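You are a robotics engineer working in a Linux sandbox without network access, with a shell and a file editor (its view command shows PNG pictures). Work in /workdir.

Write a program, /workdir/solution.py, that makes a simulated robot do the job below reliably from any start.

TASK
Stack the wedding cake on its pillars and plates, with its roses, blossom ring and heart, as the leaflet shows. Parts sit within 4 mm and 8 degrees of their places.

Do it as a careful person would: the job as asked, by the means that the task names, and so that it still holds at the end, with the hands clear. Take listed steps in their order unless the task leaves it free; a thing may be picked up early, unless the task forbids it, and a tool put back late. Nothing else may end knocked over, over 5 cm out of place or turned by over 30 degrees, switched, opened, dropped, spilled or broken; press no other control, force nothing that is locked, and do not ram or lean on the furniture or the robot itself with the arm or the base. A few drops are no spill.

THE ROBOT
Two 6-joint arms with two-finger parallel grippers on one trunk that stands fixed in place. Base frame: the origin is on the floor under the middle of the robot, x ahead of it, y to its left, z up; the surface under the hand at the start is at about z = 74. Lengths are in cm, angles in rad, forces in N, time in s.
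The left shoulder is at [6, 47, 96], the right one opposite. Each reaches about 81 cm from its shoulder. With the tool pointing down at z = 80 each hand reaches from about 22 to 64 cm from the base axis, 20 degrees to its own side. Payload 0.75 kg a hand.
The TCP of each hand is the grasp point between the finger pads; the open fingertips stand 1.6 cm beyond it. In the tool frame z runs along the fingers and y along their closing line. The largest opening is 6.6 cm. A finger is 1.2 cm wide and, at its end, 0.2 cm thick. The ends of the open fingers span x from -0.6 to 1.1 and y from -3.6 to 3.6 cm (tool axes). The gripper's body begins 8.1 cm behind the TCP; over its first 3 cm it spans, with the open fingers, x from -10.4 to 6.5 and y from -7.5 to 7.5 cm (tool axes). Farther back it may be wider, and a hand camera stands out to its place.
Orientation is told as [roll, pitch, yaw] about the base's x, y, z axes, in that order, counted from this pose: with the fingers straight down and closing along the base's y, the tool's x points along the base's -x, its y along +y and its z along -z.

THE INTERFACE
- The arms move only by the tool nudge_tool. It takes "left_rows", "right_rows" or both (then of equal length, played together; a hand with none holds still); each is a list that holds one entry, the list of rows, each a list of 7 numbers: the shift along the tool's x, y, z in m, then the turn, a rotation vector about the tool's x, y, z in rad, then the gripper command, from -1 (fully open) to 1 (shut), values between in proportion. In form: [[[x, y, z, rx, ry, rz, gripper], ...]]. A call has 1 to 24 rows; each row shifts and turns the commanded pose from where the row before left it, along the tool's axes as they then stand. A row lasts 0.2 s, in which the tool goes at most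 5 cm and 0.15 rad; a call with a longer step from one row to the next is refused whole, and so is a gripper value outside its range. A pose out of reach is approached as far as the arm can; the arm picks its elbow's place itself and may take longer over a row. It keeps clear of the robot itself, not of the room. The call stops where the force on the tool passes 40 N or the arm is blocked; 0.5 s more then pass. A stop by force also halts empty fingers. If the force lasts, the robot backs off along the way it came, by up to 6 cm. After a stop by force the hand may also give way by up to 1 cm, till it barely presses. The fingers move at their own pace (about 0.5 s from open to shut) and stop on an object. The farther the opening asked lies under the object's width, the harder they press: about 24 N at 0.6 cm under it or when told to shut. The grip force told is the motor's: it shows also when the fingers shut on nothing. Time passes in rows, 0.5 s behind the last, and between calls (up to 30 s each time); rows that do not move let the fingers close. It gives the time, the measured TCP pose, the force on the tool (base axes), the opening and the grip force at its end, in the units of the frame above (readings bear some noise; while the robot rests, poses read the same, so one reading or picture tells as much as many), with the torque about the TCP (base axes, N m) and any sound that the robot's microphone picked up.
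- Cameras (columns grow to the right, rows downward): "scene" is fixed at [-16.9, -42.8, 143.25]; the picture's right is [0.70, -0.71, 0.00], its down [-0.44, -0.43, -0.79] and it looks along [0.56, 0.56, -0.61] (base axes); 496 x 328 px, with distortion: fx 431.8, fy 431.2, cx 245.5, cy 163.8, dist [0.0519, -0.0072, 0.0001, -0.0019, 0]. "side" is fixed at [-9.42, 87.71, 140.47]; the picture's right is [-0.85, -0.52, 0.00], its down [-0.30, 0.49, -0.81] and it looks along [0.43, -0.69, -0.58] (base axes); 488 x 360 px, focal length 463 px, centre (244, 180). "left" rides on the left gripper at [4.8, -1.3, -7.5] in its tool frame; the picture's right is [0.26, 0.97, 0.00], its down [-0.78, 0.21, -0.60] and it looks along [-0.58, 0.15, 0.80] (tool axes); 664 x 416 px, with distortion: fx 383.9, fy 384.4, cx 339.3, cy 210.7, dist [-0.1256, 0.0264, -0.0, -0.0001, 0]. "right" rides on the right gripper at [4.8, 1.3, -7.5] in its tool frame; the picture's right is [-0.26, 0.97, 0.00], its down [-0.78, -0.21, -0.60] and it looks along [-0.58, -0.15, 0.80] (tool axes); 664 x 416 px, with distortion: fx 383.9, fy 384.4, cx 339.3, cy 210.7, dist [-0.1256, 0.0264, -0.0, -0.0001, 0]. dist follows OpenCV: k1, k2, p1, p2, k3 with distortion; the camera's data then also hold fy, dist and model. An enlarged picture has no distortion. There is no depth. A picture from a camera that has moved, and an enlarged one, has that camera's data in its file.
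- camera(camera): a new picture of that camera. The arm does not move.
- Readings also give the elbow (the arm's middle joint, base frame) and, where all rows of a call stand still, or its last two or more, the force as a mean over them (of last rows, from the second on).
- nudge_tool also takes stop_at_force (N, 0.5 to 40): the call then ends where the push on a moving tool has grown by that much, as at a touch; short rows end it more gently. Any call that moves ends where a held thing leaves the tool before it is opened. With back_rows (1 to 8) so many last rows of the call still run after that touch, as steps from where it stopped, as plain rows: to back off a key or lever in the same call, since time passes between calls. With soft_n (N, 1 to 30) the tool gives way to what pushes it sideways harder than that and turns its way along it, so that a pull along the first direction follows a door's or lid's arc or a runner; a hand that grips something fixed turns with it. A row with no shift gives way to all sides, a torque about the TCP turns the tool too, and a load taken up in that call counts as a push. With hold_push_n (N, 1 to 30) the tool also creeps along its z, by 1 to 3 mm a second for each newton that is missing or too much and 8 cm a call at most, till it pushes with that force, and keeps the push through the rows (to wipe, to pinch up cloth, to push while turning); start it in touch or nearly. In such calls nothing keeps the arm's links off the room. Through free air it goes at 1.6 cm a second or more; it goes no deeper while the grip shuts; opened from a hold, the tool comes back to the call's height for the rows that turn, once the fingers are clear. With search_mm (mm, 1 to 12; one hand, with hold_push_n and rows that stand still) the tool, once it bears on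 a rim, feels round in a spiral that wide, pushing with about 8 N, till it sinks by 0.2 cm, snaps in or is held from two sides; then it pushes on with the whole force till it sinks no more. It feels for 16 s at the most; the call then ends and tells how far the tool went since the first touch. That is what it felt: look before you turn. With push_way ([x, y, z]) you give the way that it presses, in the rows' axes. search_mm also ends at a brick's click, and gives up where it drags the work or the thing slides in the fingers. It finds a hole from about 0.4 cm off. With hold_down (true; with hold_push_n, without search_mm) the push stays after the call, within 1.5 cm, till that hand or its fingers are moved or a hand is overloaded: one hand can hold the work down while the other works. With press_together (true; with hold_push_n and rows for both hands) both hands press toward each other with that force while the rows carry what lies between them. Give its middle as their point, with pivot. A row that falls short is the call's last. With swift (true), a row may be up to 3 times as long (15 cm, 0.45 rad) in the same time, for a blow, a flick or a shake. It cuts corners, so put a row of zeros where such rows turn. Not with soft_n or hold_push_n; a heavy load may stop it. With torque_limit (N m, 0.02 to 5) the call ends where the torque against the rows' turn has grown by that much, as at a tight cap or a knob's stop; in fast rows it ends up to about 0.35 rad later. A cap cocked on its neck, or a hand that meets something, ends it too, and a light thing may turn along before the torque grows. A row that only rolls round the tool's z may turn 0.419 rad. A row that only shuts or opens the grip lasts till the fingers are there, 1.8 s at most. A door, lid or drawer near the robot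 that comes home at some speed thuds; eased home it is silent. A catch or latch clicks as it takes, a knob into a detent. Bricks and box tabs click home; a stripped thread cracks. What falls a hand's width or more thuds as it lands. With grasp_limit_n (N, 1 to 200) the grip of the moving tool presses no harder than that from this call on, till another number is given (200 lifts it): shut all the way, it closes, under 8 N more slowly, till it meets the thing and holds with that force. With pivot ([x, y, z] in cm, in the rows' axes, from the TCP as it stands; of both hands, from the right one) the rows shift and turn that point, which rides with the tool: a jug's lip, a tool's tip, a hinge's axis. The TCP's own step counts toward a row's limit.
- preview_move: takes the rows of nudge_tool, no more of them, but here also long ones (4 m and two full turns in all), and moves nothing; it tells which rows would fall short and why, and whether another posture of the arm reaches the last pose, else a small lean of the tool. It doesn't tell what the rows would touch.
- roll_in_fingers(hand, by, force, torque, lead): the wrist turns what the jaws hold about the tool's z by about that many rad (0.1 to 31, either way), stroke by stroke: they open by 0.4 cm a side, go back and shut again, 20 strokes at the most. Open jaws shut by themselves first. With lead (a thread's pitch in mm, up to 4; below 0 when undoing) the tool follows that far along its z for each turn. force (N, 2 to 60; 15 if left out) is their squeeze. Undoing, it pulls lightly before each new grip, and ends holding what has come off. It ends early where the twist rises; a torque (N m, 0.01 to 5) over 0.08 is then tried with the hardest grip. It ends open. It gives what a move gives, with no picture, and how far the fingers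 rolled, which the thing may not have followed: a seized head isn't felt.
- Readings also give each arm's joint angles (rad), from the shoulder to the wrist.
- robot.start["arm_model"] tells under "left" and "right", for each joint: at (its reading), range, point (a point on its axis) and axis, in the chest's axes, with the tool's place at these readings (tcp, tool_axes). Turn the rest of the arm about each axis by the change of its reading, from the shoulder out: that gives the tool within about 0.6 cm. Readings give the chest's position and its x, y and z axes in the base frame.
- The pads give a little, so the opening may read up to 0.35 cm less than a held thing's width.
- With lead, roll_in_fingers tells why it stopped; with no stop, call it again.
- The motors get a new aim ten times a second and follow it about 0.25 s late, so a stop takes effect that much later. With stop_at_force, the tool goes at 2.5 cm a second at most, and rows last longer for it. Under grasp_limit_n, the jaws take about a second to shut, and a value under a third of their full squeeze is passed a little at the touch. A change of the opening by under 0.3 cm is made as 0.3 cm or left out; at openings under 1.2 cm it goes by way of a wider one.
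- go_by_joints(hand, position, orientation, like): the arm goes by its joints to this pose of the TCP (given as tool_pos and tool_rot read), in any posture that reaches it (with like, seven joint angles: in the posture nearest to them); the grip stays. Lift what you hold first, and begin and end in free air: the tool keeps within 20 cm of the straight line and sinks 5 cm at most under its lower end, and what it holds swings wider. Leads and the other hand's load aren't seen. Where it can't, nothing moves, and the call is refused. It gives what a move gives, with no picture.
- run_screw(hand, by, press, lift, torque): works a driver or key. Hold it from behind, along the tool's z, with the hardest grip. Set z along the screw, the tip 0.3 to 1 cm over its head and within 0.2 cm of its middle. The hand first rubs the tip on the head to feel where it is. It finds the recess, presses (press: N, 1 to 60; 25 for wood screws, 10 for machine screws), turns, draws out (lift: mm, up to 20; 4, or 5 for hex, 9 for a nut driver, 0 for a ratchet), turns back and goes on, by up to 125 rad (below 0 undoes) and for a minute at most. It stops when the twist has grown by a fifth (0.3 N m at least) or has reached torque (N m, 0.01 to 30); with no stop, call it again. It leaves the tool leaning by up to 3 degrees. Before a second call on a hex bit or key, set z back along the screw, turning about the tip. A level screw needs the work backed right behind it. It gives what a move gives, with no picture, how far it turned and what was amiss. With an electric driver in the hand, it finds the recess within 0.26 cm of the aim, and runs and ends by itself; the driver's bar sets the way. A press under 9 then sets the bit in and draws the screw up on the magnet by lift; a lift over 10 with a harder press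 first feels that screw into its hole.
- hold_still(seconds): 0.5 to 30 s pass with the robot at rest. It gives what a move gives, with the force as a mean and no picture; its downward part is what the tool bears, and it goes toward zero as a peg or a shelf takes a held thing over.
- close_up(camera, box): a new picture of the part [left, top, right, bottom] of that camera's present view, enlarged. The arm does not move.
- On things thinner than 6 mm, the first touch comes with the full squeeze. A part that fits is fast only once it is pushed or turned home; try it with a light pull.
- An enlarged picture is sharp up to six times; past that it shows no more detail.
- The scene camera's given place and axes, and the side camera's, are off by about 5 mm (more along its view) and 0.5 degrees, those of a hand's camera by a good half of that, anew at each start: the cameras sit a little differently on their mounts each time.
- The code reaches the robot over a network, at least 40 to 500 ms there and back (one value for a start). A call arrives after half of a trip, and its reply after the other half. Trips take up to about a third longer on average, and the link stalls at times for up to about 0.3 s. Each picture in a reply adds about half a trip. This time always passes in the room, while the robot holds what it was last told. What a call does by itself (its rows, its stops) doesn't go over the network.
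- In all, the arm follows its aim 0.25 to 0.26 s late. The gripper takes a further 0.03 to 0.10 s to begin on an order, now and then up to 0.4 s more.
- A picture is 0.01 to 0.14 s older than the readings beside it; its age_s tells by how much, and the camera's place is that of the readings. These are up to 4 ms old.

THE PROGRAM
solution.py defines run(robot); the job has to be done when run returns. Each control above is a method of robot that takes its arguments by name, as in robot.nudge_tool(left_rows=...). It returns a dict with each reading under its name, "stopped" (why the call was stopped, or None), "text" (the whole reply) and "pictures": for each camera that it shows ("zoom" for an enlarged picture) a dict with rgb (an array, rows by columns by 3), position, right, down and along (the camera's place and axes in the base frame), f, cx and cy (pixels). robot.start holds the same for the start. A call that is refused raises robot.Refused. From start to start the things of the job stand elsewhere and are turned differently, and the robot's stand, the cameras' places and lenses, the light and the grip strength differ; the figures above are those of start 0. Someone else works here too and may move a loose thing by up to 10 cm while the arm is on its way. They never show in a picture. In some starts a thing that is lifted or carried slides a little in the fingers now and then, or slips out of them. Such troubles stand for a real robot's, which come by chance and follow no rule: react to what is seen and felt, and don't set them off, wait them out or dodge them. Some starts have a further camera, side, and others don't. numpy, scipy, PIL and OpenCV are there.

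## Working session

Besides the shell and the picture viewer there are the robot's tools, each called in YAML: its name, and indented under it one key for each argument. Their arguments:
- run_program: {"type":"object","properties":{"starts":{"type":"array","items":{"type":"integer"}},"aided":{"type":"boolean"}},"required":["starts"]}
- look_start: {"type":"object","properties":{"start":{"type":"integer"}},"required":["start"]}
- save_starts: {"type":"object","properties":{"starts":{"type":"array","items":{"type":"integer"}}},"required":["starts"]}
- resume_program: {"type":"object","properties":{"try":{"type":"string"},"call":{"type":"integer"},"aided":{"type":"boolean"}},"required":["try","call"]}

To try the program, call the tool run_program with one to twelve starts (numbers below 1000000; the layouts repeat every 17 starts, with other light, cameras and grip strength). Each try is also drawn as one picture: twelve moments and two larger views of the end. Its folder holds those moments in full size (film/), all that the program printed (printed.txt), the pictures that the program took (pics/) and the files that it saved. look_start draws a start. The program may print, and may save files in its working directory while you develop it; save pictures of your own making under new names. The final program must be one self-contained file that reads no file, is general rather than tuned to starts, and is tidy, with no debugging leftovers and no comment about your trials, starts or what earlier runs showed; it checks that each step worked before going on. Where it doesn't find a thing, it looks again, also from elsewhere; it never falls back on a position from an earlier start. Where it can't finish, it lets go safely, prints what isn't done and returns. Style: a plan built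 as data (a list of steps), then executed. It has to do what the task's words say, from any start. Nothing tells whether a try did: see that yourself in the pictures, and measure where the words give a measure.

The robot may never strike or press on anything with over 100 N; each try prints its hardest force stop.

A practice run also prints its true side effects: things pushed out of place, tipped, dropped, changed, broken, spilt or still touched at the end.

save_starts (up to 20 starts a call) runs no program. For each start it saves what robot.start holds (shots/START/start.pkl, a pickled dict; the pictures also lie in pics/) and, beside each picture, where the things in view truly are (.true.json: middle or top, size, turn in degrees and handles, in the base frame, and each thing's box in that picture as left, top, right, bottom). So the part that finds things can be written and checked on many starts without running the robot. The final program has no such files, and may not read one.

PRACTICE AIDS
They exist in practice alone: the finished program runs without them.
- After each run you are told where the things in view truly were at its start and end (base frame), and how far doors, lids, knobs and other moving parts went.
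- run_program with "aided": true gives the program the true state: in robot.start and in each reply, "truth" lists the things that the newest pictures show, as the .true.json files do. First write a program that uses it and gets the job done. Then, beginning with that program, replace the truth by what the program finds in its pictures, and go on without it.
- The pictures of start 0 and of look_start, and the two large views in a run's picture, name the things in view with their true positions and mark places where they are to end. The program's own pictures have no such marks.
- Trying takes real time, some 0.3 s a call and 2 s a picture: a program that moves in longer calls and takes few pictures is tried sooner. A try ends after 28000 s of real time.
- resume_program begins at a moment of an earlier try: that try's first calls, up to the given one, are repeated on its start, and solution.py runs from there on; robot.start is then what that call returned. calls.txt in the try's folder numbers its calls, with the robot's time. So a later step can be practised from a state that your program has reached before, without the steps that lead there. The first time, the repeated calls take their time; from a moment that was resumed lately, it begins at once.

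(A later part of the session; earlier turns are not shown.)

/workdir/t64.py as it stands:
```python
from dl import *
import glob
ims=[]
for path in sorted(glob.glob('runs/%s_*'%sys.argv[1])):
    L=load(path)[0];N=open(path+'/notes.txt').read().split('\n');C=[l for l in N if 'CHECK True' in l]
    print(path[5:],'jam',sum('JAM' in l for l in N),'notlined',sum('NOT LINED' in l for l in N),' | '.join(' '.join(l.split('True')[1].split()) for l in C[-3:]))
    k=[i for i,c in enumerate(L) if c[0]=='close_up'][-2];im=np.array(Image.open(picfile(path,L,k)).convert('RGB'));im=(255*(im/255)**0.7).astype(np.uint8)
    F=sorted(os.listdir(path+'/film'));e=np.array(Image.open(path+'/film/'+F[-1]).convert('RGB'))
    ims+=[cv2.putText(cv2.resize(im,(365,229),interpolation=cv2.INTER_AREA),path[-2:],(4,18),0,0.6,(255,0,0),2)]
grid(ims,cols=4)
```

run_program:
  starts: [63,72,73,74,75,77,78,79,80,81,82,83]

```text
start 63: the program ran to its end; ended at 1760 s after 800 calls; force stops 0; side effects: none; picture: runs/027_start63/film.png
truly, at the start (base frame, cm): bottom cake tier middle [33.0, 20.0, 78.1], turned -90.0 degrees; pink sugar rose middle [33.3, 36.2, 76.4], turned 155.0 degrees; pink sugar rose middle [30.6, 3.7, 76.4], turned -90.0 degrees; pink sugar rose middle [28.7, 41.3, 76.4], turned -87.0 degrees; pink sugar rose middle [30.6, -1.5, 76.4], turned -90.0 degrees; red sugar rose middle [23.4, 35.9, 76.6], turned -87.0 degrees; long pillar middle [39.2, 36.6, 77.9], turned -87.0 degrees; long pillar middle [42.6, 5.5, 77.9], turned 61.0 degrees; long pillar middle [38.9, 41.8, 77.9], turned -87.0 degrees; long pillar middle [40.8, -1.5, 77.9], turned -90.0 degrees; large separator plate middle [28.2, -12.1, 76.5], turned -90.0 degrees; middle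 cake tier middle [41.0, 61.0, 77.9], turned -70.0 degrees; red sugar rose middle [25.0, 3.7, 76.6], turned -90.0 degrees; short pillar middle [46.7, 34.2, 74.9], turned -122.0 degrees; short pillar middle [38.2, 4.5, 77.1], turned 129.0 degrees; short pillar middle [33.9, 41.6, 77.1], turned -87.0 degrees
truly, at the end (base frame, cm): bottom cake tier middle [33.0, 20.0, 78.1], turned -90.0 degrees; pink sugar rose middle [33.1, 12.8, 82.1], turned 124.0 degrees; pink sugar rose middle [40.3, 20.0, 82.1], turned -61.0 degrees; pink sugar rose middle [33.0, 27.2, 82.1], turned -117.0 degrees; pink sugar rose middle [25.8, 20.0, 82.1], turned -45.0 degrees; red sugar rose middle [33.2, 19.9, 94.1], turned -86.0 degrees; long pillar middle [36.7, 23.7, 83.6], turned -104.0 degrees; long pillar middle [29.3, 16.3, 83.6], turned 31.0 degrees; long pillar middle [29.3, 23.7, 83.6], turned -134.0 degrees; long pillar middle [36.7, 16.3, 83.6], turned -103.0 degrees; large separator plate middle [33.1, 20.0, 87.7], turned -90.0 degrees; middle cake tier middle [33.1, 19.9, 90.3], turned 180.0 degrees; red sugar rose middle [33.0, 20.0, 82.9], turned -105.0 degrees; short pillar middle [30.4, 17.2, 94.0], turned -34.0 degrees; short pillar middle [35.9, 22.6, 94.0], turned 174.0 degrees; short pillar middle [35.8, 17.2, 94.0], turned -65.0 degrees
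TROUBLE 585 the left arm fell short (row 2 (row 2: the arm would meet th
stacked 20 1295 s cpu 135 MB 340 pics 272

start 72: the program ran to its end; ended at 1570 s after 735 calls; force stops 0; side effects: none; picture: runs/027_start72/film.png
truly, at the start (base frame, cm): bottom cake tier middle [33.0, 10.0, 78.1], turned -90.0 degrees; pink sugar rose middle [29.0, 34.6, 76.4], turned -75.0 degrees; pink sugar rose middle [31.5, -4.6, 76.4], turned 9.0 degrees; pink sugar rose middle [35.0, 36.6, 76.4], turned 3.0 degrees; pink sugar rose middle [29.4, -11.6, 76.4], turned -97.0 degrees; red sugar rose middle [24.6, 26.3, 76.6], turned -89.0 degrees; long pillar middle [40.4, 26.7, 77.9], turned -89.0 degrees; long pillar middle [44.7, -2.2, 74.9], turned 164.0 degrees; long pillar middle [40.0, 34.8, 77.9], turned 63.0 degrees; long pillar middle [33.7, -9.3, 77.9], turned -120.0 degrees; large separator plate middle [25.7, -21.8, 76.5], turned -97.0 degrees; middle cake tier middle [38.4, 48.1, 78.0], turned 92.0 degrees; red sugar rose middle [24.5, -5.8, 76.6], turned -97.0 degrees; short pillar middle [43.8, 24.5, 77.1], turned -119.0 degrees; short pillar middle [36.9, -5.2, 77.1], turned 113.0 degrees; short pillar middle [35.2, 31.8, 77.1], turned -89.0 degrees
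truly, at the end (base frame, cm): bottom cake tier middle [33.0, 10.0, 78.1], turned -90.0 degrees; pink sugar rose middle [40.2, 10.0, 82.1], turned -120.0 degrees; pink sugar rose middle [33.0, 2.8, 82.1], turned 24.0 degrees; pink sugar rose middle [33.0, 17.2, 82.1], turned -42.0 degrees; pink sugar rose middle [25.8, 9.9, 82.1], turned -74.0 degrees; red sugar rose middle [33.0, 10.1, 94.1], turned -64.0 degrees; long pillar middle [36.8, 13.6, 83.6], turned -88.0 degrees; long pillar middle [29.3, 6.3, 83.6], turned 75.0 degrees; long pillar middle [29.3, 13.7, 83.6], turned 48.0 degrees; long pillar middle [36.7, 6.3, 83.6], turned -43.0 degrees; large separator plate middle [33.0, 10.0, 87.7], turned 180.0 degrees; middle cake tier middle [32.9, 10.1, 90.3], turned 0.0 degrees; red sugar rose middle [33.0, 10.0, 82.9], turned -112.0 degrees; short pillar middle [35.6, 12.8, 94.0], turned -133.0 degrees; short pillar middle [30.2, 7.4, 94.0], turned 70.0 degrees; short pillar middle [30.3, 12.8, 94.0], turned -58.0 degrees
stacked 20 1210 s cpu 130 MB 355 pics 236

start 73: the program ran to its end; ended at 1656 s after 723 calls; force stops 0; side effects: none; picture: runs/027_start73/film.png
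truly, at the start (base frame, cm): bottom cake tier middle [33.0, 10.0, 78.1], turned -90.0 degrees; pink sugar rose middle [30.8, 28.8, 76.4], turned -95.0 degrees; pink sugar rose middle [30.6, -6.3, 76.4], turned -90.0 degrees; pink sugar rose middle [33.2, 33.7, 75.8], turned -172.0 degrees; pink sugar rose middle [30.6, -11.5, 76.4], turned -90.0 degrees; red sugar rose middle [25.2, 29.3, 76.6], turned -95.0 degrees; long pillar middle [41.0, 28.0, 77.9], turned -95.0 degrees; long pillar middle [39.1, -4.3, 77.9], turned -170.0 degrees; long pillar middle [41.4, 33.1, 77.9], turned -95.0 degrees; long pillar middle [39.6, -12.6, 77.9], turned 16.0 degrees; large separator plate middle [28.2, -22.1, 76.5], turned -90.0 degrees; middle cake tier middle [41.0, 45.5, 78.0], turned 174.0 degrees; red sugar rose middle [25.0, -6.3, 76.6], turned -90.0 degrees; short pillar middle [34.6, 26.8, 77.1], turned 98.0 degrees; short pillar middle [49.0, -4.7, 74.9], turned 139.0 degrees; short pillar middle [36.4, 33.6, 77.1], turned -95.0 degrees
truly, at the end (base frame, cm): bottom cake tier middle [33.0, 10.0, 78.1], turned -90.0 degrees; pink sugar rose middle [40.2, 10.0, 82.1], turned -109.0 degrees; pink sugar rose middle [25.9, 10.0, 82.1], turned -88.0 degrees; pink sugar rose middle [33.0, 17.2, 82.1], turned 101.0 degrees; pink sugar rose middle [33.0, 2.8, 82.1], turned -72.0 degrees; red sugar rose middle [33.0, 9.9, 94.1], turned -80.0 degrees; long pillar middle [29.3, 13.7, 83.6], turned -94.0 degrees; long pillar middle [29.3, 6.3, 83.6], turned -139.0 degrees; long pillar middle [36.7, 13.7, 83.6], turned -94.0 degrees; long pillar middle [36.7, 6.3, 83.6], turned 91.0 degrees; large separator plate middle [33.0, 9.9, 87.7], turned -180.0 degrees; middle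 cake tier middle [33.0, 9.9, 90.3], turned 90.0 degrees; red sugar rose middle [33.0, 10.0, 82.9], turned -106.0 degrees; short pillar middle [35.7, 7.2, 94.0], turned 146.0 degrees; short pillar middle [30.3, 12.6, 94.0], turned -116.0 degrees; short pillar middle [35.7, 12.6, 94.0], turned -108.0 degrees
stacked 20 1276 s cpu 140 MB 350 pics 250

start 74: the program ran to its end; ended at 1531 s after 734 calls; force stops 0; side effects: none; picture: runs/027_start74/film.png
truly, at the start (base frame, cm): bottom cake tier middle [31.3, 10.5, 78.1], turned -90.0 degrees; pink sugar rose middle [30.6, 26.3, 76.4], turned -90.0 degrees; pink sugar rose middle [30.6, -6.3, 76.4], turned -90.0 degrees; pink sugar rose middle [28.9, 33.1, 76.4], turned 176.0 degrees; pink sugar rose middle [30.6, -11.5, 76.4], turned -90.0 degrees; red sugar rose middle [25.0, 26.3, 76.6], turned -90.0 degrees; long pillar middle [40.8, 26.3, 77.9], turned -90.0 degrees; long pillar middle [40.8, -6.3, 77.9], turned -90.0 degrees; long pillar middle [45.3, 26.8, 77.9], turned 35.0 degrees; long pillar middle [40.8, -11.5, 77.9], turned -90.0 degrees; large separator plate middle [28.2, -22.1, 76.5], turned -90.0 degrees; middle cake tier middle [44.5, 44.6, 78.0], turned -44.0 degrees; red sugar rose middle [25.0, -6.3, 76.6], turned -90.0 degrees; short pillar middle [37.4, 33.1, 77.1], turned 123.0 degrees; short pillar middle [35.8, -6.3, 77.1], turned -90.0 degrees; short pillar middle [33.6, 32.7, 77.1], turned 139.0 degrees
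truly, at the end (base frame, cm): bottom cake tier middle [31.3, 10.5, 78.1], turned -90.0 degrees; pink sugar rose middle [38.5, 10.6, 82.1], turned -103.0 degrees; pink sugar rose middle [31.2, 17.8, 82.1], turned -50.0 degrees; pink sugar rose middle [31.3, 3.3, 82.1], turned 147.0 degrees; pink sugar rose middle [24.1, 10.6, 82.1], turned -43.0 degrees; red sugar rose middle [31.2, 10.7, 94.1], turned -74.0 degrees; long pillar middle [34.9, 14.3, 83.6], turned -105.0 degrees; long pillar middle [35.0, 6.9, 83.6], turned -61.0 degrees; long pillar middle [27.6, 14.3, 83.6], turned -11.0 degrees; long pillar middle [27.5, 6.8, 83.6], turned -59.0 degrees; large separator plate middle [31.2, 10.6, 87.7], turned 180.0 degrees; middle cake tier middle [31.2, 10.7, 90.3], turned -89.0 degrees; red sugar rose middle [31.2, 10.5, 82.9], turned -104.0 degrees; short pillar middle [34.0, 13.4, 94.0], turned 122.0 degrees; short pillar middle [28.6, 8.0, 94.0], turned -61.0 degrees; short pillar middle [28.6, 13.3, 94.0], turned 153.0 degrees
stacked 20 1182 s cpu 124 MB 281 pics 248

start 75: the program ran to its end; ended at 1555 s after 721 calls; force stops 0; side effects: none; picture: runs/027_start75/film.png
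truly, at the start (base frame, cm): bottom cake tier middle [34.3, 5.0, 78.1], turned -90.0 degrees; pink sugar rose middle [36.1, 31.0, 76.4], turned 172.0 degrees; pink sugar rose middle [40.7, -9.2, 76.4], turned 6.0 degrees; pink sugar rose middle [30.6, 26.5, 76.4], turned -90.0 degrees; pink sugar rose middle [30.6, -16.5, 76.4], turned -90.0 degrees; red sugar rose middle [26.2, 20.0, 76.6], turned -106.0 degrees; long pillar middle [43.4, 21.4, 77.9], turned 127.0 degrees; long pillar middle [45.2, -9.5, 77.9], turned 163.0 degrees; long pillar middle [40.7, 29.5, 77.9], turned 179.0 degrees; long pillar middle [40.8, -16.5, 77.9], turned -90.0 degrees; large separator plate middle [28.2, -27.1, 76.5], turned -90.0 degrees; middle cake tier middle [41.6, 45.3, 78.0], turned -62.0 degrees; red sugar rose middle [25.0, -11.3, 76.6], turned -90.0 degrees; short pillar middle [35.8, 21.3, 77.1], turned -90.0 degrees; short pillar middle [35.8, -11.3, 77.1], turned -90.0 degrees; short pillar middle [34.4, 25.2, 77.1], turned -106.0 degrees
truly, at the end (base frame, cm): bottom cake tier middle [34.3, 5.0, 78.1], turned -90.0 degrees; pink sugar rose middle [34.3, 12.2, 82.1], turned 136.0 degrees; pink sugar rose middle [34.3, -2.2, 82.1], turned 7.0 degrees; pink sugar rose middle [41.5, 5.0, 82.1], turned -120.0 degrees; pink sugar rose middle [27.1, 5.0, 82.1], turned -59.0 degrees; red sugar rose middle [34.2, 5.0, 94.1], turned -81.0 degrees; long pillar middle [30.6, 8.7, 83.6], turned 128.0 degrees; long pillar middle [30.6, 1.3, 83.6], turned -168.0 degrees; long pillar middle [38.0, 8.6, 83.6], turned 178.0 degrees; long pillar middle [38.0, 1.3, 83.6], turned -105.0 degrees; large separator plate middle [34.3, 5.0, 87.7], turned 90.0 degrees; middle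 cake tier middle [34.3, 5.0, 90.3], turned 180.0 degrees; red sugar rose middle [34.3, 5.0, 82.9], turned -107.0 degrees; short pillar middle [31.6, 7.6, 94.0], turned -60.0 degrees; short pillar middle [37.0, 2.2, 94.0], turned 11.0 degrees; short pillar middle [37.0, 7.6, 94.0], turned -105.0 degrees
stacked 20 1192 s cpu 137 MB 346 pics 245

start 77: the program ran to its end; ended at 1648 s after 775 calls; force stops 0; side effects: none; picture: runs/027_start77/film.png
truly, at the start (base frame, cm): bottom cake tier middle [38.0, 15.0, 78.1], turned -90.0 degrees; pink sugar rose middle [35.6, 31.3, 76.4], turned -90.0 degrees; pink sugar rose middle [35.4, -1.3, 76.4], turned -89.0 degrees; pink sugar rose middle [35.6, 36.5, 76.4], turned -90.0 degrees; pink sugar rose middle [35.5, -6.5, 76.4], turned -89.0 degrees; red sugar rose middle [30.0, 31.3, 76.6], turned -90.0 degrees; long pillar middle [51.5, 31.0, 77.1], turned 55.0 degrees; long pillar middle [49.7, -0.3, 77.9], turned -173.0 degrees; long pillar middle [45.8, 36.5, 77.9], turned -90.0 degrees; long pillar middle [45.7, -6.4, 77.9], turned -89.0 degrees; large separator plate middle [33.2, -17.2, 76.5], turned -89.0 degrees; middle cake tier middle [47.8, 53.1, 78.0], turned 118.0 degrees; red sugar rose middle [29.8, -1.4, 76.6], turned -89.0 degrees; short pillar middle [41.8, 26.6, 75.6], turned 179.0 degrees; short pillar middle [40.6, -1.3, 77.1], turned -89.0 degrees; short pillar middle [40.8, 36.5, 77.1], turned -90.0 degrees
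truly, at the end (base frame, cm): bottom cake tier middle [38.0, 15.1, 78.1], turned -90.0 degrees; pink sugar rose middle [45.2, 15.1, 82.1], turned -105.0 degrees; pink sugar rose middle [38.0, 22.3, 82.1], turned -47.0 degrees; pink sugar rose middle [30.8, 15.1, 82.1], turned -133.0 degrees; pink sugar rose middle [38.0, 7.9, 82.1], turned -104.0 degrees; red sugar rose middle [38.0, 15.1, 94.1], turned -105.0 degrees; long pillar middle [41.7, 18.8, 83.6], turned 55.0 degrees; long pillar middle [41.7, 11.4, 83.6], turned -144.0 degrees; long pillar middle [34.3, 18.8, 83.6], turned -88.0 degrees; long pillar middle [34.3, 11.3, 83.6], turned -44.0 degrees; large separator plate middle [38.0, 15.1, 87.7], turned -90.0 degrees; middle cake tier middle [38.1, 15.1, 90.3], turned 91.0 degrees; red sugar rose middle [38.0, 15.0, 82.9], turned -119.0 degrees; short pillar middle [35.4, 17.8, 94.0], turned 107.0 degrees; short pillar middle [35.4, 12.3, 94.0], turned -104.0 degrees; short pillar middle [40.7, 17.8, 94.0], turned -99.0 degrees
TROUBLE 611 a part (top) is not where it should be
TROUBLE 648 a part (top) is not where it should be
stacked 20 1287 s cpu 133 MB 390 pics 261

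start 78: the program ran to its end; ended at 1442 s after 709 calls; force stops 0; side effects: none; picture: runs/027_start78/film.png
truly, at the start (base frame, cm): bottom cake tier middle [40.6, 5.2, 78.1], turned -86.0 degrees; pink sugar rose middle [35.0, 22.4, 76.4], turned -90.0 degrees; pink sugar rose middle [35.6, -11.3, 76.4], turned -90.0 degrees; pink sugar rose middle [35.0, 27.6, 76.4], turned -90.0 degrees; pink sugar rose middle [33.3, -16.0, 75.8], turned 50.0 degrees; red sugar rose middle [40.2, 23.6, 76.6], turned -112.0 degrees; long pillar middle [45.2, 22.5, 77.9], turned -90.0 degrees; long pillar middle [45.8, -11.3, 77.9], turned -90.0 degrees; long pillar middle [45.2, 27.7, 77.9], turned -90.0 degrees; long pillar middle [45.8, -16.5, 77.9], turned -90.0 degrees; large separator plate middle [33.2, -27.1, 76.5], turned -90.0 degrees; middle cake tier middle [51.3, 44.0, 77.8], turned 138.0 degrees; red sugar rose middle [30.0, -11.3, 76.6], turned -90.0 degrees; short pillar middle [39.1, 34.2, 77.1], turned 111.0 degrees; short pillar middle [50.0, -10.8, 77.1], turned 54.0 degrees; short pillar middle [38.7, 40.3, 77.1], turned -150.0 degrees
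truly, at the end (base frame, cm): bottom cake tier middle [40.6, 5.2, 78.1], turned -86.0 degrees; pink sugar rose middle [47.8, 5.7, 82.1], turned -105.0 degrees; pink sugar rose middle [41.1, -2.0, 82.1], turned -90.0 degrees; pink sugar rose middle [40.0, 12.4, 82.1], turned -104.0 degrees; pink sugar rose middle [33.4, 4.7, 82.1], turned -54.0 degrees; red sugar rose middle [40.6, 5.1, 94.1], turned -127.0 degrees; long pillar middle [44.0, 9.1, 83.6], turned -89.0 degrees; long pillar middle [37.2, 1.2, 83.6], turned -75.0 degrees; long pillar middle [36.7, 8.6, 83.6], turned -89.0 degrees; long pillar middle [44.5, 1.7, 83.6], turned -30.0 degrees; large separator plate middle [40.6, 5.2, 87.7], turned 94.0 degrees; middle cake tier middle [40.6, 5.2, 90.3], turned -177.0 degrees; red sugar rose middle [40.6, 5.2, 82.9], turned -120.0 degrees; short pillar middle [37.8, 7.7, 94.0], turned 155.0 degrees; short pillar middle [38.0, 2.3, 94.0], turned 68.0 degrees; short pillar middle [43.2, 8.0, 94.0], turned -149.0 degrees
stacked 20 1158 s cpu 128 MB 268 pics 241

start 79: the program ran to its end; ended at 1935 s after 852 calls; force stops 0; side effects: none; picture: runs/027_start79/film.png
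truly, at the start (base frame, cm): bottom cake tier middle [46.4, 5.6, 78.1], turned -92.0 degrees; pink sugar rose middle [46.2, 22.2, 76.4], turned -61.0 degrees; pink sugar rose middle [45.6, -11.3, 76.4], turned -90.0 degrees; pink sugar rose middle [44.9, 27.6, 76.4], turned -91.0 degrees; pink sugar rose middle [45.6, -16.5, 76.4], turned -90.0 degrees; red sugar rose middle [39.2, 22.5, 76.6], turned -91.0 degrees; long pillar middle [56.2, 23.0, 77.9], turned 165.0 degrees; long pillar middle [60.3, -10.1, 77.9], turned 106.0 degrees; long pillar middle [55.1, 27.3, 77.9], turned -91.0 degrees; long pillar middle [57.1, -13.6, 77.9], turned -104.0 degrees; large separator plate middle [43.2, -27.1, 76.5], turned -90.0 degrees; middle cake tier middle [59.6, 42.0, 78.0], turned 147.0 degrees; red sugar rose middle [40.0, -11.3, 76.6], turned -90.0 degrees; short pillar middle [51.0, 30.3, 77.1], turned -19.0 degrees; short pillar middle [50.8, -11.3, 77.1], turned -90.0 degrees; short pillar middle [61.7, 19.4, 76.3], turned 176.0 degrees
truly, at the end (base frame, cm): bottom cake tier middle [46.4, 5.6, 78.1], turned -92.0 degrees; pink sugar rose middle [46.7, 12.7, 82.1], turned -75.0 degrees; pink sugar rose middle [39.2, 5.8, 82.1], turned -49.0 degrees; pink sugar rose middle [53.6, 5.3, 82.1], turned -136.0 degrees; pink sugar rose middle [46.2, -1.6, 82.1], turned -74.0 degrees; red sugar rose middle [46.4, 5.4, 94.1], turned -120.0 degrees; long pillar middle [42.8, 9.4, 83.6], turned 136.0 degrees; long pillar middle [49.9, 1.7, 83.6], turned 121.0 degrees; long pillar middle [50.2, 9.1, 83.6], turned -95.0 degrees; long pillar middle [42.5, 2.0, 83.6], turned -73.0 degrees; large separator plate middle [46.4, 5.5, 87.7], turned -92.0 degrees; middle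 cake tier middle [46.5, 5.4, 90.3], turned -2.0 degrees; red sugar rose middle [46.4, 5.6, 82.9], turned -15.0 degrees; short pillar middle [49.3, 8.0, 94.0], turned -4.0 degrees; short pillar middle [43.7, 2.8, 94.0], turned -63.0 degrees; short pillar middle [43.9, 8.2, 94.0], turned 162.0 degrees
RESURVEY the bottom tier has been moved
stacked 20 1356 s cpu 145 MB 264 pics 287

start 80: the program ran to its end; ended at 5709 s after 2271 calls; force stops 0; side effects: none; picture: runs/027_start80/film.png
truly, at the start (base frame, cm): bottom cake tier middle [33.0, 20.0, 78.1], turned -90.0 degrees; pink sugar rose middle [33.3, 36.2, 76.4], turned 155.0 degrees; pink sugar rose middle [30.6, 3.7, 76.4], turned -90.0 degrees; pink sugar rose middle [28.7, 41.3, 76.4], turned -87.0 degrees; pink sugar rose middle [30.6, -1.5, 76.4], turned -90.0 degrees; red sugar rose middle [23.4, 35.9, 76.6], turned -87.0 degrees; long pillar middle [39.2, 36.6, 77.9], turned -87.0 degrees; long pillar middle [42.6, 5.5, 77.9], turned 61.0 degrees; long pillar middle [38.9, 41.8, 77.9], turned -87.0 degrees; long pillar middle [40.8, -1.5, 77.9], turned -90.0 degrees; large separator plate middle [28.2, -12.1, 76.5], turned -90.0 degrees; middle cake tier middle [41.0, 61.0, 77.9], turned -70.0 degrees; red sugar rose middle [25.0, 3.7, 76.6], turned -90.0 degrees; short pillar middle [46.7, 34.2, 74.9], turned -122.0 degrees; short pillar middle [38.2, 4.5, 77.1], turned 129.0 degrees; short pillar middle [33.9, 41.6, 77.1], turned -87.0 degrees
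truly, at the end (base frame, cm): bottom cake tier middle [33.0, 20.0, 78.1], turned -90.0 degrees; pink sugar rose middle [25.8, 20.0, 82.1], turned 155.0 degrees; pink sugar rose middle [40.2, 20.0, 82.1], turned -60.0 degrees; pink sugar rose middle [33.0, 27.2, 82.1], turned -117.0 degrees; pink sugar rose middle [33.0, 12.8, 82.1], turned -61.0 degrees; red sugar rose middle [33.2, 19.9, 94.1], turned -88.0 degrees; long pillar middle [36.8, 23.7, 83.6], turned -101.0 degrees; long pillar middle [29.3, 16.3, 83.6], turned 31.0 degrees; long pillar middle [29.3, 23.7, 83.6], turned -87.0 degrees; long pillar middle [36.8, 16.3, 83.6], turned -103.0 degrees; large separator plate middle [33.1, 19.9, 87.7], turned -90.0 degrees; middle cake tier middle [33.2, 19.9, 90.3], turned -180.0 degrees; red sugar rose middle [33.0, 20.0, 82.9], turned -105.0 degrees; short pillar middle [30.5, 17.2, 94.0], turned -32.0 degrees; short pillar middle [35.9, 17.2, 94.0], turned 99.0 degrees; short pillar middle [35.9, 22.5, 94.0], turned -103.0 degrees
TROUBLE 567 the left arm fell short (row 2 (row 2: the arm would meet th
TROUBLE 723 a part (ring) is not where it should be
TROUBLE 951 a part for the blossom ring was not found
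TROUBLE 1111 a part for the blossom ring was not found
TROUBLE 1279 a part for the blossom ring was not found
TROUBLE 1446 a part for the blossom ring was not found
TROUBLE 1613 a part for the blossom ring was not found
TROUBLE 1779 a part for the blossom ring was not found
TROUBLE 1947 a part for the blossom ring was not found
TROUBLE 2112 a part for the blossom ring was not found
stacked 20 3143 s cpu 412 MB 343 pics 868

start 81: the program ran to its end; ended at 1564 s after 750 calls; force stops 0; side effects: none; picture: runs/027_start81/film.png
truly, at the start (base frame, cm): bottom cake tier middle [38.0, 5.0, 78.1], turned -90.0 degrees; pink sugar rose middle [40.8, 22.6, 76.4], turned 138.0 degrees; pink sugar rose middle [35.6, -11.3, 76.4], turned -90.0 degrees; pink sugar rose middle [34.5, 26.5, 76.4], turned -91.0 degrees; pink sugar rose middle [35.6, -16.5, 76.4], turned -90.0 degrees; red sugar rose middle [28.8, 21.4, 76.6], turned -91.0 degrees; long pillar middle [43.4, 29.2, 77.9], turned -173.0 degrees; long pillar middle [53.6, -11.6, 74.9], turned -89.0 degrees; long pillar middle [44.9, 33.0, 77.9], turned 4.0 degrees; long pillar middle [45.0, -17.7, 77.9], turned 73.0 degrees; large separator plate middle [33.2, -27.1, 76.5], turned -90.0 degrees; middle cake tier middle [46.4, 43.7, 78.0], turned -57.0 degrees; red sugar rose middle [30.0, -11.3, 76.6], turned -90.0 degrees; short pillar middle [48.6, 19.5, 77.1], turned 72.0 degrees; short pillar middle [40.8, -11.3, 77.1], turned -90.0 degrees; short pillar middle [39.6, 29.3, 77.1], turned 91.0 degrees
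truly, at the end (base frame, cm): bottom cake tier middle [38.0, 5.0, 78.1], turned -90.0 degrees; pink sugar rose middle [38.0, 12.2, 82.1], turned 123.0 degrees; pink sugar rose middle [30.8, 5.0, 82.1], turned -44.0 degrees; pink sugar rose middle [45.2, 5.0, 82.1], turned -120.0 degrees; pink sugar rose middle [38.0, -2.2, 82.1], turned -68.0 degrees; red sugar rose middle [38.0, 4.9, 94.1], turned -60.0 degrees; long pillar middle [41.7, 8.7, 83.6], turned -171.0 degrees; long pillar middle [41.7, 1.3, 83.6], turned -12.0 degrees; long pillar middle [34.3, 8.7, 83.6], turned 149.0 degrees; large separator plate middle [38.0, 4.9, 87.7], turned 0.0 degrees; middle cake tier middle [38.0, 4.9, 90.3], turned 179.0 degrees; red sugar rose middle [38.0, 5.1, 82.9], turned 0.0 degrees; short pillar middle [40.8, 7.5, 94.0], turned 56.0 degrees; short pillar middle [40.8, 2.2, 94.0], turned -45.0 degrees; short pillar middle [35.4, 7.6, 94.0], turned 121.0 degrees; short pillar middle [35.3, 2.2, 94.0], turned -150.0 degrees
stacked 20 1218 s cpu 125 MB 310 pics 248

start 82: the program ran to its end; ended at 1962 s after 800 calls; force stops 0; side effects: none; picture: runs/027_start82/film.png
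truly, at the start (base frame, cm): bottom cake tier middle [44.1, 9.9, 78.1], turned -89.0 degrees; pink sugar rose middle [39.2, 27.1, 76.4], turned -92.0 degrees; pink sugar rose middle [41.8, -5.0, 76.4], turned 108.0 degrees; pink sugar rose middle [39.4, 32.3, 76.4], turned -92.0 degrees; pink sugar rose middle [40.6, -11.5, 76.4], turned -90.0 degrees; red sugar rose middle [33.6, 27.3, 76.6], turned -92.0 degrees; long pillar middle [49.4, 26.7, 77.9], turned -92.0 degrees; long pillar middle [52.7, -4.0, 77.9], turned 173.0 degrees; long pillar middle [48.5, 30.3, 77.9], turned -144.0 degrees; long pillar middle [49.8, -10.0, 77.9], turned 176.0 degrees; large separator plate middle [38.2, -22.1, 76.5], turned -90.0 degrees; middle cake tier middle [53.2, 45.7, 78.0], turned -82.0 degrees; red sugar rose middle [35.0, -6.3, 76.6], turned -90.0 degrees; short pillar middle [44.4, 26.9, 77.1], turned -92.0 degrees; short pillar middle [45.8, -6.3, 77.1], turned -90.0 degrees; short pillar middle [53.5, 24.4, 77.1], turned -172.0 degrees
truly, at the end (base frame, cm): bottom cake tier middle [44.1, 9.9, 78.1], turned -89.0 degrees; pink sugar rose middle [51.3, 10.1, 82.1], turned -122.0 degrees; pink sugar rose middle [36.9, 9.8, 82.1], turned 139.0 degrees; pink sugar rose middle [44.0, 17.1, 82.1], turned -107.0 degrees; pink sugar rose middle [44.3, 2.7, 82.1], turned -58.0 degrees; red sugar rose middle [44.1, 10.1, 94.1], turned -106.0 degrees; long pillar middle [47.8, 13.7, 83.6], turned -105.0 degrees; long pillar middle [40.5, 6.1, 83.6], turned -170.0 degrees; long pillar middle [40.3, 13.6, 83.6], turned -174.0 degrees; long pillar middle [47.9, 6.3, 83.6], turned -140.0 degrees; large separator plate middle [44.1, 10.0, 87.7], turned -89.0 degrees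; middle cake tier middle [44.1, 10.1, 90.3], turned -178.0 degrees; red sugar rose middle [44.1, 9.9, 82.9], turned -120.0 degrees; short pillar middle [46.8, 7.5, 94.0], turned -1.0 degrees; short pillar middle [41.3, 12.7, 94.0], turned -135.0 degrees; short pillar middle [46.7, 12.9, 94.0], turned 68.0 degrees
TROUBLE 442 a part (red) is not where it should be
TROUBLE 470 a part (short) is not where it should be
TROUBLE 674 a part (top) is not where it should be
stacked 20 1395 s cpu 151 MB 295 pics 266

start 83: the program ran to its end; ended at 1639 s after 764 calls; force stops 0; side effects: none; picture: runs/027_start83/film.png
truly, at the start (base frame, cm): bottom cake tier middle [34.8, 4.9, 78.1], turned -90.0 degrees; pink sugar rose middle [30.6, 21.3, 76.4], turned -90.0 degrees; pink sugar rose middle [30.5, -11.1, 76.4], turned -90.0 degrees; pink sugar rose middle [30.6, 26.5, 76.4], turned -90.0 degrees; pink sugar rose middle [30.5, -16.3, 76.4], turned -90.0 degrees; red sugar rose middle [36.0, 24.1, 76.6], turned 100.0 degrees; long pillar middle [38.9, 21.7, 77.9], turned -98.0 degrees; long pillar middle [41.3, -9.1, 77.9], turned -76.0 degrees; long pillar middle [40.8, 26.5, 77.9], turned -90.0 degrees; long pillar middle [42.0, -13.7, 77.9], turned -109.0 degrees; large separator plate middle [28.1, -26.9, 76.5], turned -90.0 degrees; middle cake tier middle [48.4, 40.1, 77.7], turned 109.0 degrees; red sugar rose middle [24.9, -11.1, 76.6], turned -90.0 degrees; short pillar middle [35.8, 21.3, 77.1], turned -90.0 degrees; short pillar middle [37.0, -10.3, 77.1], turned -78.0 degrees; short pillar middle [47.5, 19.9, 76.0], turned 120.0 degrees
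truly, at the end (base frame, cm): bottom cake tier middle [34.8, 4.9, 78.1], turned -90.0 degrees; pink sugar rose middle [41.9, 4.9, 82.1], turned -103.0 degrees; pink sugar rose middle [34.8, -2.3, 82.1], turned -90.0 degrees; pink sugar rose middle [34.7, 12.0, 82.1], turned -106.0 degrees; pink sugar rose middle [27.6, 4.8, 82.1], turned -136.0 degrees; red sugar rose middle [34.9, 5.0, 94.1], turned 103.0 degrees; long pillar middle [38.5, 1.2, 83.6], turned -68.0 degrees; long pillar middle [31.1, 1.2, 83.6], turned -61.0 degrees; long pillar middle [38.5, 8.6, 83.6], turned -89.0 degrees; long pillar middle [31.1, 8.5, 83.6], turned -30.0 degrees; large separator plate middle [34.8, 4.9, 87.7], turned -180.0 degrees; middle cake tier middle [34.8, 4.9, 90.3], turned 91.0 degrees; red sugar rose middle [34.8, 4.9, 82.9], turned -90.0 degrees; short pillar middle [37.5, 7.7, 94.0], turned -74.0 degrees; short pillar middle [32.2, 2.2, 94.0], turned -82.0 degrees; short pillar middle [32.1, 7.6, 94.0], turned 135.0 degrees
stacked 20 1251 s cpu 133 MB 324 pics 250
```

```bash
cd /workdir && for s in 63 77 80 82; do echo == $s; grep -v "^[0-9]*  \+\(fit\|glide\|settle\|observe\|shut\|regain\|CHECK True\)" runs/027_start$s/notes.txt | grep -B1 -v PICK | cut -c1-260; done; python t64.py 027
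```

```text
== 63
74 SURVEY missing [] [32.89 19.79 74.02] 0.13623864428257706 edge 18.208548416435427
--
572 PICK small left [23.57 52.29 74.84] lean 0 tilt 15  spot 0 gap 1.6
585 TROUBLE the left arm fell short (row 2 (row 2: the arm would meet the robot's body; short by 0.4 cm and 0.0 rad)) ['execute', 'advance', 'pick', 'glide', 'follow', 'send']
589 EVERYWHERE
633 FOUND [('ring', array([21.67, 41.74, 74.82]), 3), ('heart', array([24.84, -1.68, 74.94]), 1)] missing []
== 77
75 SURVEY missing [] [37.13 15.44 74.02] 0.18743395098695767 edge 18.57719172477013
--
607 PICK top left [ 45.11 -15.31  74.72] lean 1 tilt 54  spot 0 gap 1.6
611 TROUBLE a part (top) is not where it should be [ 45.11 -15.31  74.72]  ['execute', 'advance', 'pick']
632 FOUND [('pink', array([29.89, 15.4 , 80.57]), 1), ('top', array([ 44.75, -19.02,  74.67]), 0)] missing []
632 PICK top right [ 44.75 -19.02  74.67] lean 0 tilt 0  spot None gap 1.6
641 SET DOWN
648 TROUBLE a part (top) is not where it should be [ 33.25 -12.57  75.15]  ['execute', 'advance', 'set_down']
668 FOUND [('pink', array([29.89, 15.4 , 80.57]), 1), ('top', array([ 33.32, -12.77,  74.65]), 0)] missing []
== 80
76 SURVEY missing [] [32.93 19.81 74.02] 0.14478188345694615 edge 18.240162730479486
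--
557 PICK small left [23.61 52.3  74.82] lean 0 tilt 15  spot 0 gap 1.6
567 TROUBLE the left arm fell short (row 2 (row 2: the arm would meet the robot's body; short by 0.4 cm and 0.0 rad)) ['execute', 'advance', 'pick', 'glide', 'follow', 'send']
571 EVERYWHERE
615 FOUND [('ring', array([21.69, 41.7 , 74.84]), 2), ('heart', array([24.86, -1.61, 74.92]), 0)] missing []
--
687 PICK ring left [21.69 41.7  74.84] lean 2 tilt 15 up spot 0 gap 1.6
723 TROUBLE a part (ring) is not where it should be [ 33.13  19.84 100.52]  ['execute', 'advance', 'check']
728 ON CAKE
784 EVERYWHERE
855 ON CAKE
874 AFAR
951 FOUND [('right tray', array([32.99, -6.87, 73.98]), 0), ('heart', array([24.91, -1.57, 74.93]), 0)] missing ['ring']
951 TROUBLE a part for the blossom ring was not found ['execute', 'advance', 'choose']
953 EVERYWHERE
1022 ON CAKE
1038 AFAR
1111 FOUND [('right tray', array([32.89, -6.86, 73.96]), 0), ('heart', array([24.82, -1.61, 74.91]), 1)] missing ['ring']
1111 TROUBLE a part for the blossom ring was not found ['execute', 'advance', 'choose']
1114 EVERYWHERE
1186 ON CAKE
1203 AFAR
1279 FOUND [('right tray', array([32.98, -6.86, 73.98]), 0), ('heart', array([24.9 , -1.59, 74.92]), 0)] missing ['ring']
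1279 TROUBLE a part for the blossom ring was not found ['execute', 'advance', 'choose']
1281 EVERYWHERE
1351 ON CAKE
1368 AFAR
1446 FOUND [('right tray', array([32.99, -6.87, 73.98]), 0), ('heart', array([24.9 , -1.58, 74.9 ]), 0)] missing ['ring']
1446 TROUBLE a part for the blossom ring was not found ['execute', 'advance', 'choose']
1448 EVERYWHERE
1519 ON CAKE
1537 AFAR
1613 FOUND [('right tray', array([32.97, -6.87, 73.98]), 0), ('heart', array([24.87, -1.57, 74.93]), 0)] missing ['ring']
1613 TROUBLE a part for the blossom ring was not found ['execute', 'advance', 'choose']
1615 EVERYWHERE
1686 ON CAKE
1704 AFAR
1779 FOUND [('right tray', array([32.96, -6.88, 73.99]), 0), ('heart', array([24.86, -1.57, 74.94]), 0)] missing ['ring']
1779 TROUBLE a part for the blossom ring was not found ['execute', 'advance', 'choose']
1782 EVERYWHERE
1853 ON CAKE
1871 AFAR
1947 FOUND [('right tray', array([32.96, -6.87, 73.98]), 0), ('heart', array([24.87, -1.55, 74.93]), 1)] missing ['ring']
1947 TROUBLE a part for the blossom ring was not found ['execute', 'advance', 'choose']
1950 EVERYWHERE
2019 ON CAKE
2037 AFAR
2112 FOUND [('right tray', array([32.98, -6.85, 73.98]), 0), ('heart', array([24.93, -1.62, 74.94]), 0)] missing ['ring']
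2112 TROUBLE a part for the blossom ring was not found ['execute', 'advance', 'choose']
2114 EVERYWHERE
2185 ON CAKE
2203 FOUND [('heart', array([24.96, -1.6 , 74.94]), 0), ('ring', array([ 33.16,  19.72, 101.66]), 39)] missing []
== 82
74 SURVEY missing [] [44.59  9.6  74.  ] 0.6557251083530682 edge 24.18586078115485
--
412 PICK red left [34.25 27.21 74.74] lean 0 tilt 30  spot 0 gap 1.6
442   CHECK False 0.38 [ 1.01  0.18 -1.01 -7.51 -0.4  -0.  ]
442 TROUBLE a part (red) is not where it should be [44.71  9.64 92.16]  ['execute', 'advance', 'check']
446 ON CAKE
467 FOUND [('short', array([46.1 , -6.66, 74.82]), 0), ('red', array([44.61,  9.66, 92.28]), 1)] missing []
467 PICK short left [54.17 24.05 74.82] lean 1 tilt 30  spot 0 gap 1.6
470 TROUBLE a part (short) is not where it should be [54.17 24.05 74.82]  ['execute', 'advance', 'pick']
492 FOUND [('red', array([44.61,  9.66, 92.28]), 1), ('short', array([58.16, 20.46, 74.86]), 90)] missing []
--
658 PICK top right [ 51.9  -23.17  74.68] lean 1 tilt 0  spot None gap 1.6
667 SET DOWN
674 TROUBLE a part (top) is not where it should be [28.99  1.94 74.31]  ['execute', 'advance', 'set_down']
694 FOUND [('short', array([47.18, 12.41, 91.52]), 0), ('top', array([29.23,  1.89, 73.79]), 1)] missing []
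027_start63 jam 0 notlined 0 0.69 [-0.07 -0.57 -0.11 -1.4 -0.74 -0.24] | 0.60 [-0.43 0.69 0.6 -0.41 0.24 0. ] | 0.70 [ 0.24 0.06 -0.55 0.21 0.13 -0.22]
027_start72 jam 0 notlined 0 0.71 [-0.25 -0.52 -0.75 1.6 -0.46 1.33] | 0.44 [-0.23 0.2 0.36 -1.03 -0.22 0. ] | 0.61 [-0.12 -0.85 1.04 -2.25 0.24 -0.35]
027_start73 jam 0 notlined 0 0.69 [ 0.31 -0.49 -0.31 1.41 -0.49 -1.06] | 0.39 [-1.39 -0.42 0.46 -0.96 0.67 0. ] | 0.72 [-0.61 0.08 -0.35 0.47 0.1 0.3 ]
027_start74 jam 0 notlined 0 0.71 [ 0.21 -0.56 -0.68 1.01 -0.13 -0.03] | 0.51 [-0.1 0.22 0.38 -0.68 -0.06 -0. ] | 0.58 [-0.36 -0.12 0.59 -0.48 -0.18 0.23]
027_start75 jam 0 notlined 0 0.67 [ 0.37 1.13 -0.61 1.7 -1.37 1.13] | 0.42 [ 0.72 -0.12 0.05 -0.82 -0.18 0. ] | 0.71 [-0.45 0.04 -0.52 0.17 -0.03 -0.21]
027_start77 jam 0 notlined 0 0.69 [-0.21 -0.74 -0.3 -1.15 -1.17 0.55] | 0.43 [ 0.25 -0.12 0.64 -0.56 0.21 -0. ] | 0.59 [-0.68 -0.53 0.52 -1.05 -0.2 -0.31]
027_start78 jam 0 notlined 0 0.70 [-0.41 -0.38 -0.4 1.04 -0.87 -0.71] | 0.50 [ 0.03 0. 0.73 -0.77 -0.16 -0. ] | 0.65 [ 0.38 -0.23 0.05 0.42 0.01 0.69]
027_start79 jam 0 notlined 0 0.69 [ 0.09 0.11 -0.61 0.98 -0.24 -1.32] | 0.51 [ 0.48 -0.61 0.62 -0.22 -0.29 0. ] | 0.72 [ 0.48 -0.06 -0.06 -0.28 0.16 -0.13]
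027_start80 jam 0 notlined 0 0.63 [ 0.18 0.34 -0.57 -1.06 -0.19 1.08] | 0.47 [ 0.91 -0.56 0.56 -0.59 -0.59 0. ] | 0.67 [-0.09 -0.77 -0.33 -1.6 -0.32 -0.07]
027_start81 jam 0 notlined 0 0.73 [-0.16 -0.94 -0.5 1.28 -0.16 -0.89] | 0.47 [-0.43 0.29 0.76 -0.06 -0.04 -0. ] | 0.73 [ 0.33 0.25 0.37 -0.04 -0.04 0.17]
027_start82 jam 0 notlined 0 0.71 [-0.18 0.46 -0.46 -0.2 -0.46 -0.2 ] | 0.54 [-0.48 -0.09 0.58 -0.66 -0.18 0. ] | 0.75 [-0.55 -0.25 -0.17 0.17 0.02 0.31]
027_start83 jam 0 notlined 0 0.69 [ 0.6 0.48 -0.62 1.09 -0.88 0.27] | 0.51 [-0.06 0.2 0.66 -0.87 -0.18 0. ] | 0.69 [-0.03 -0.22 0.16 0.25 -0.16 0.62]
```

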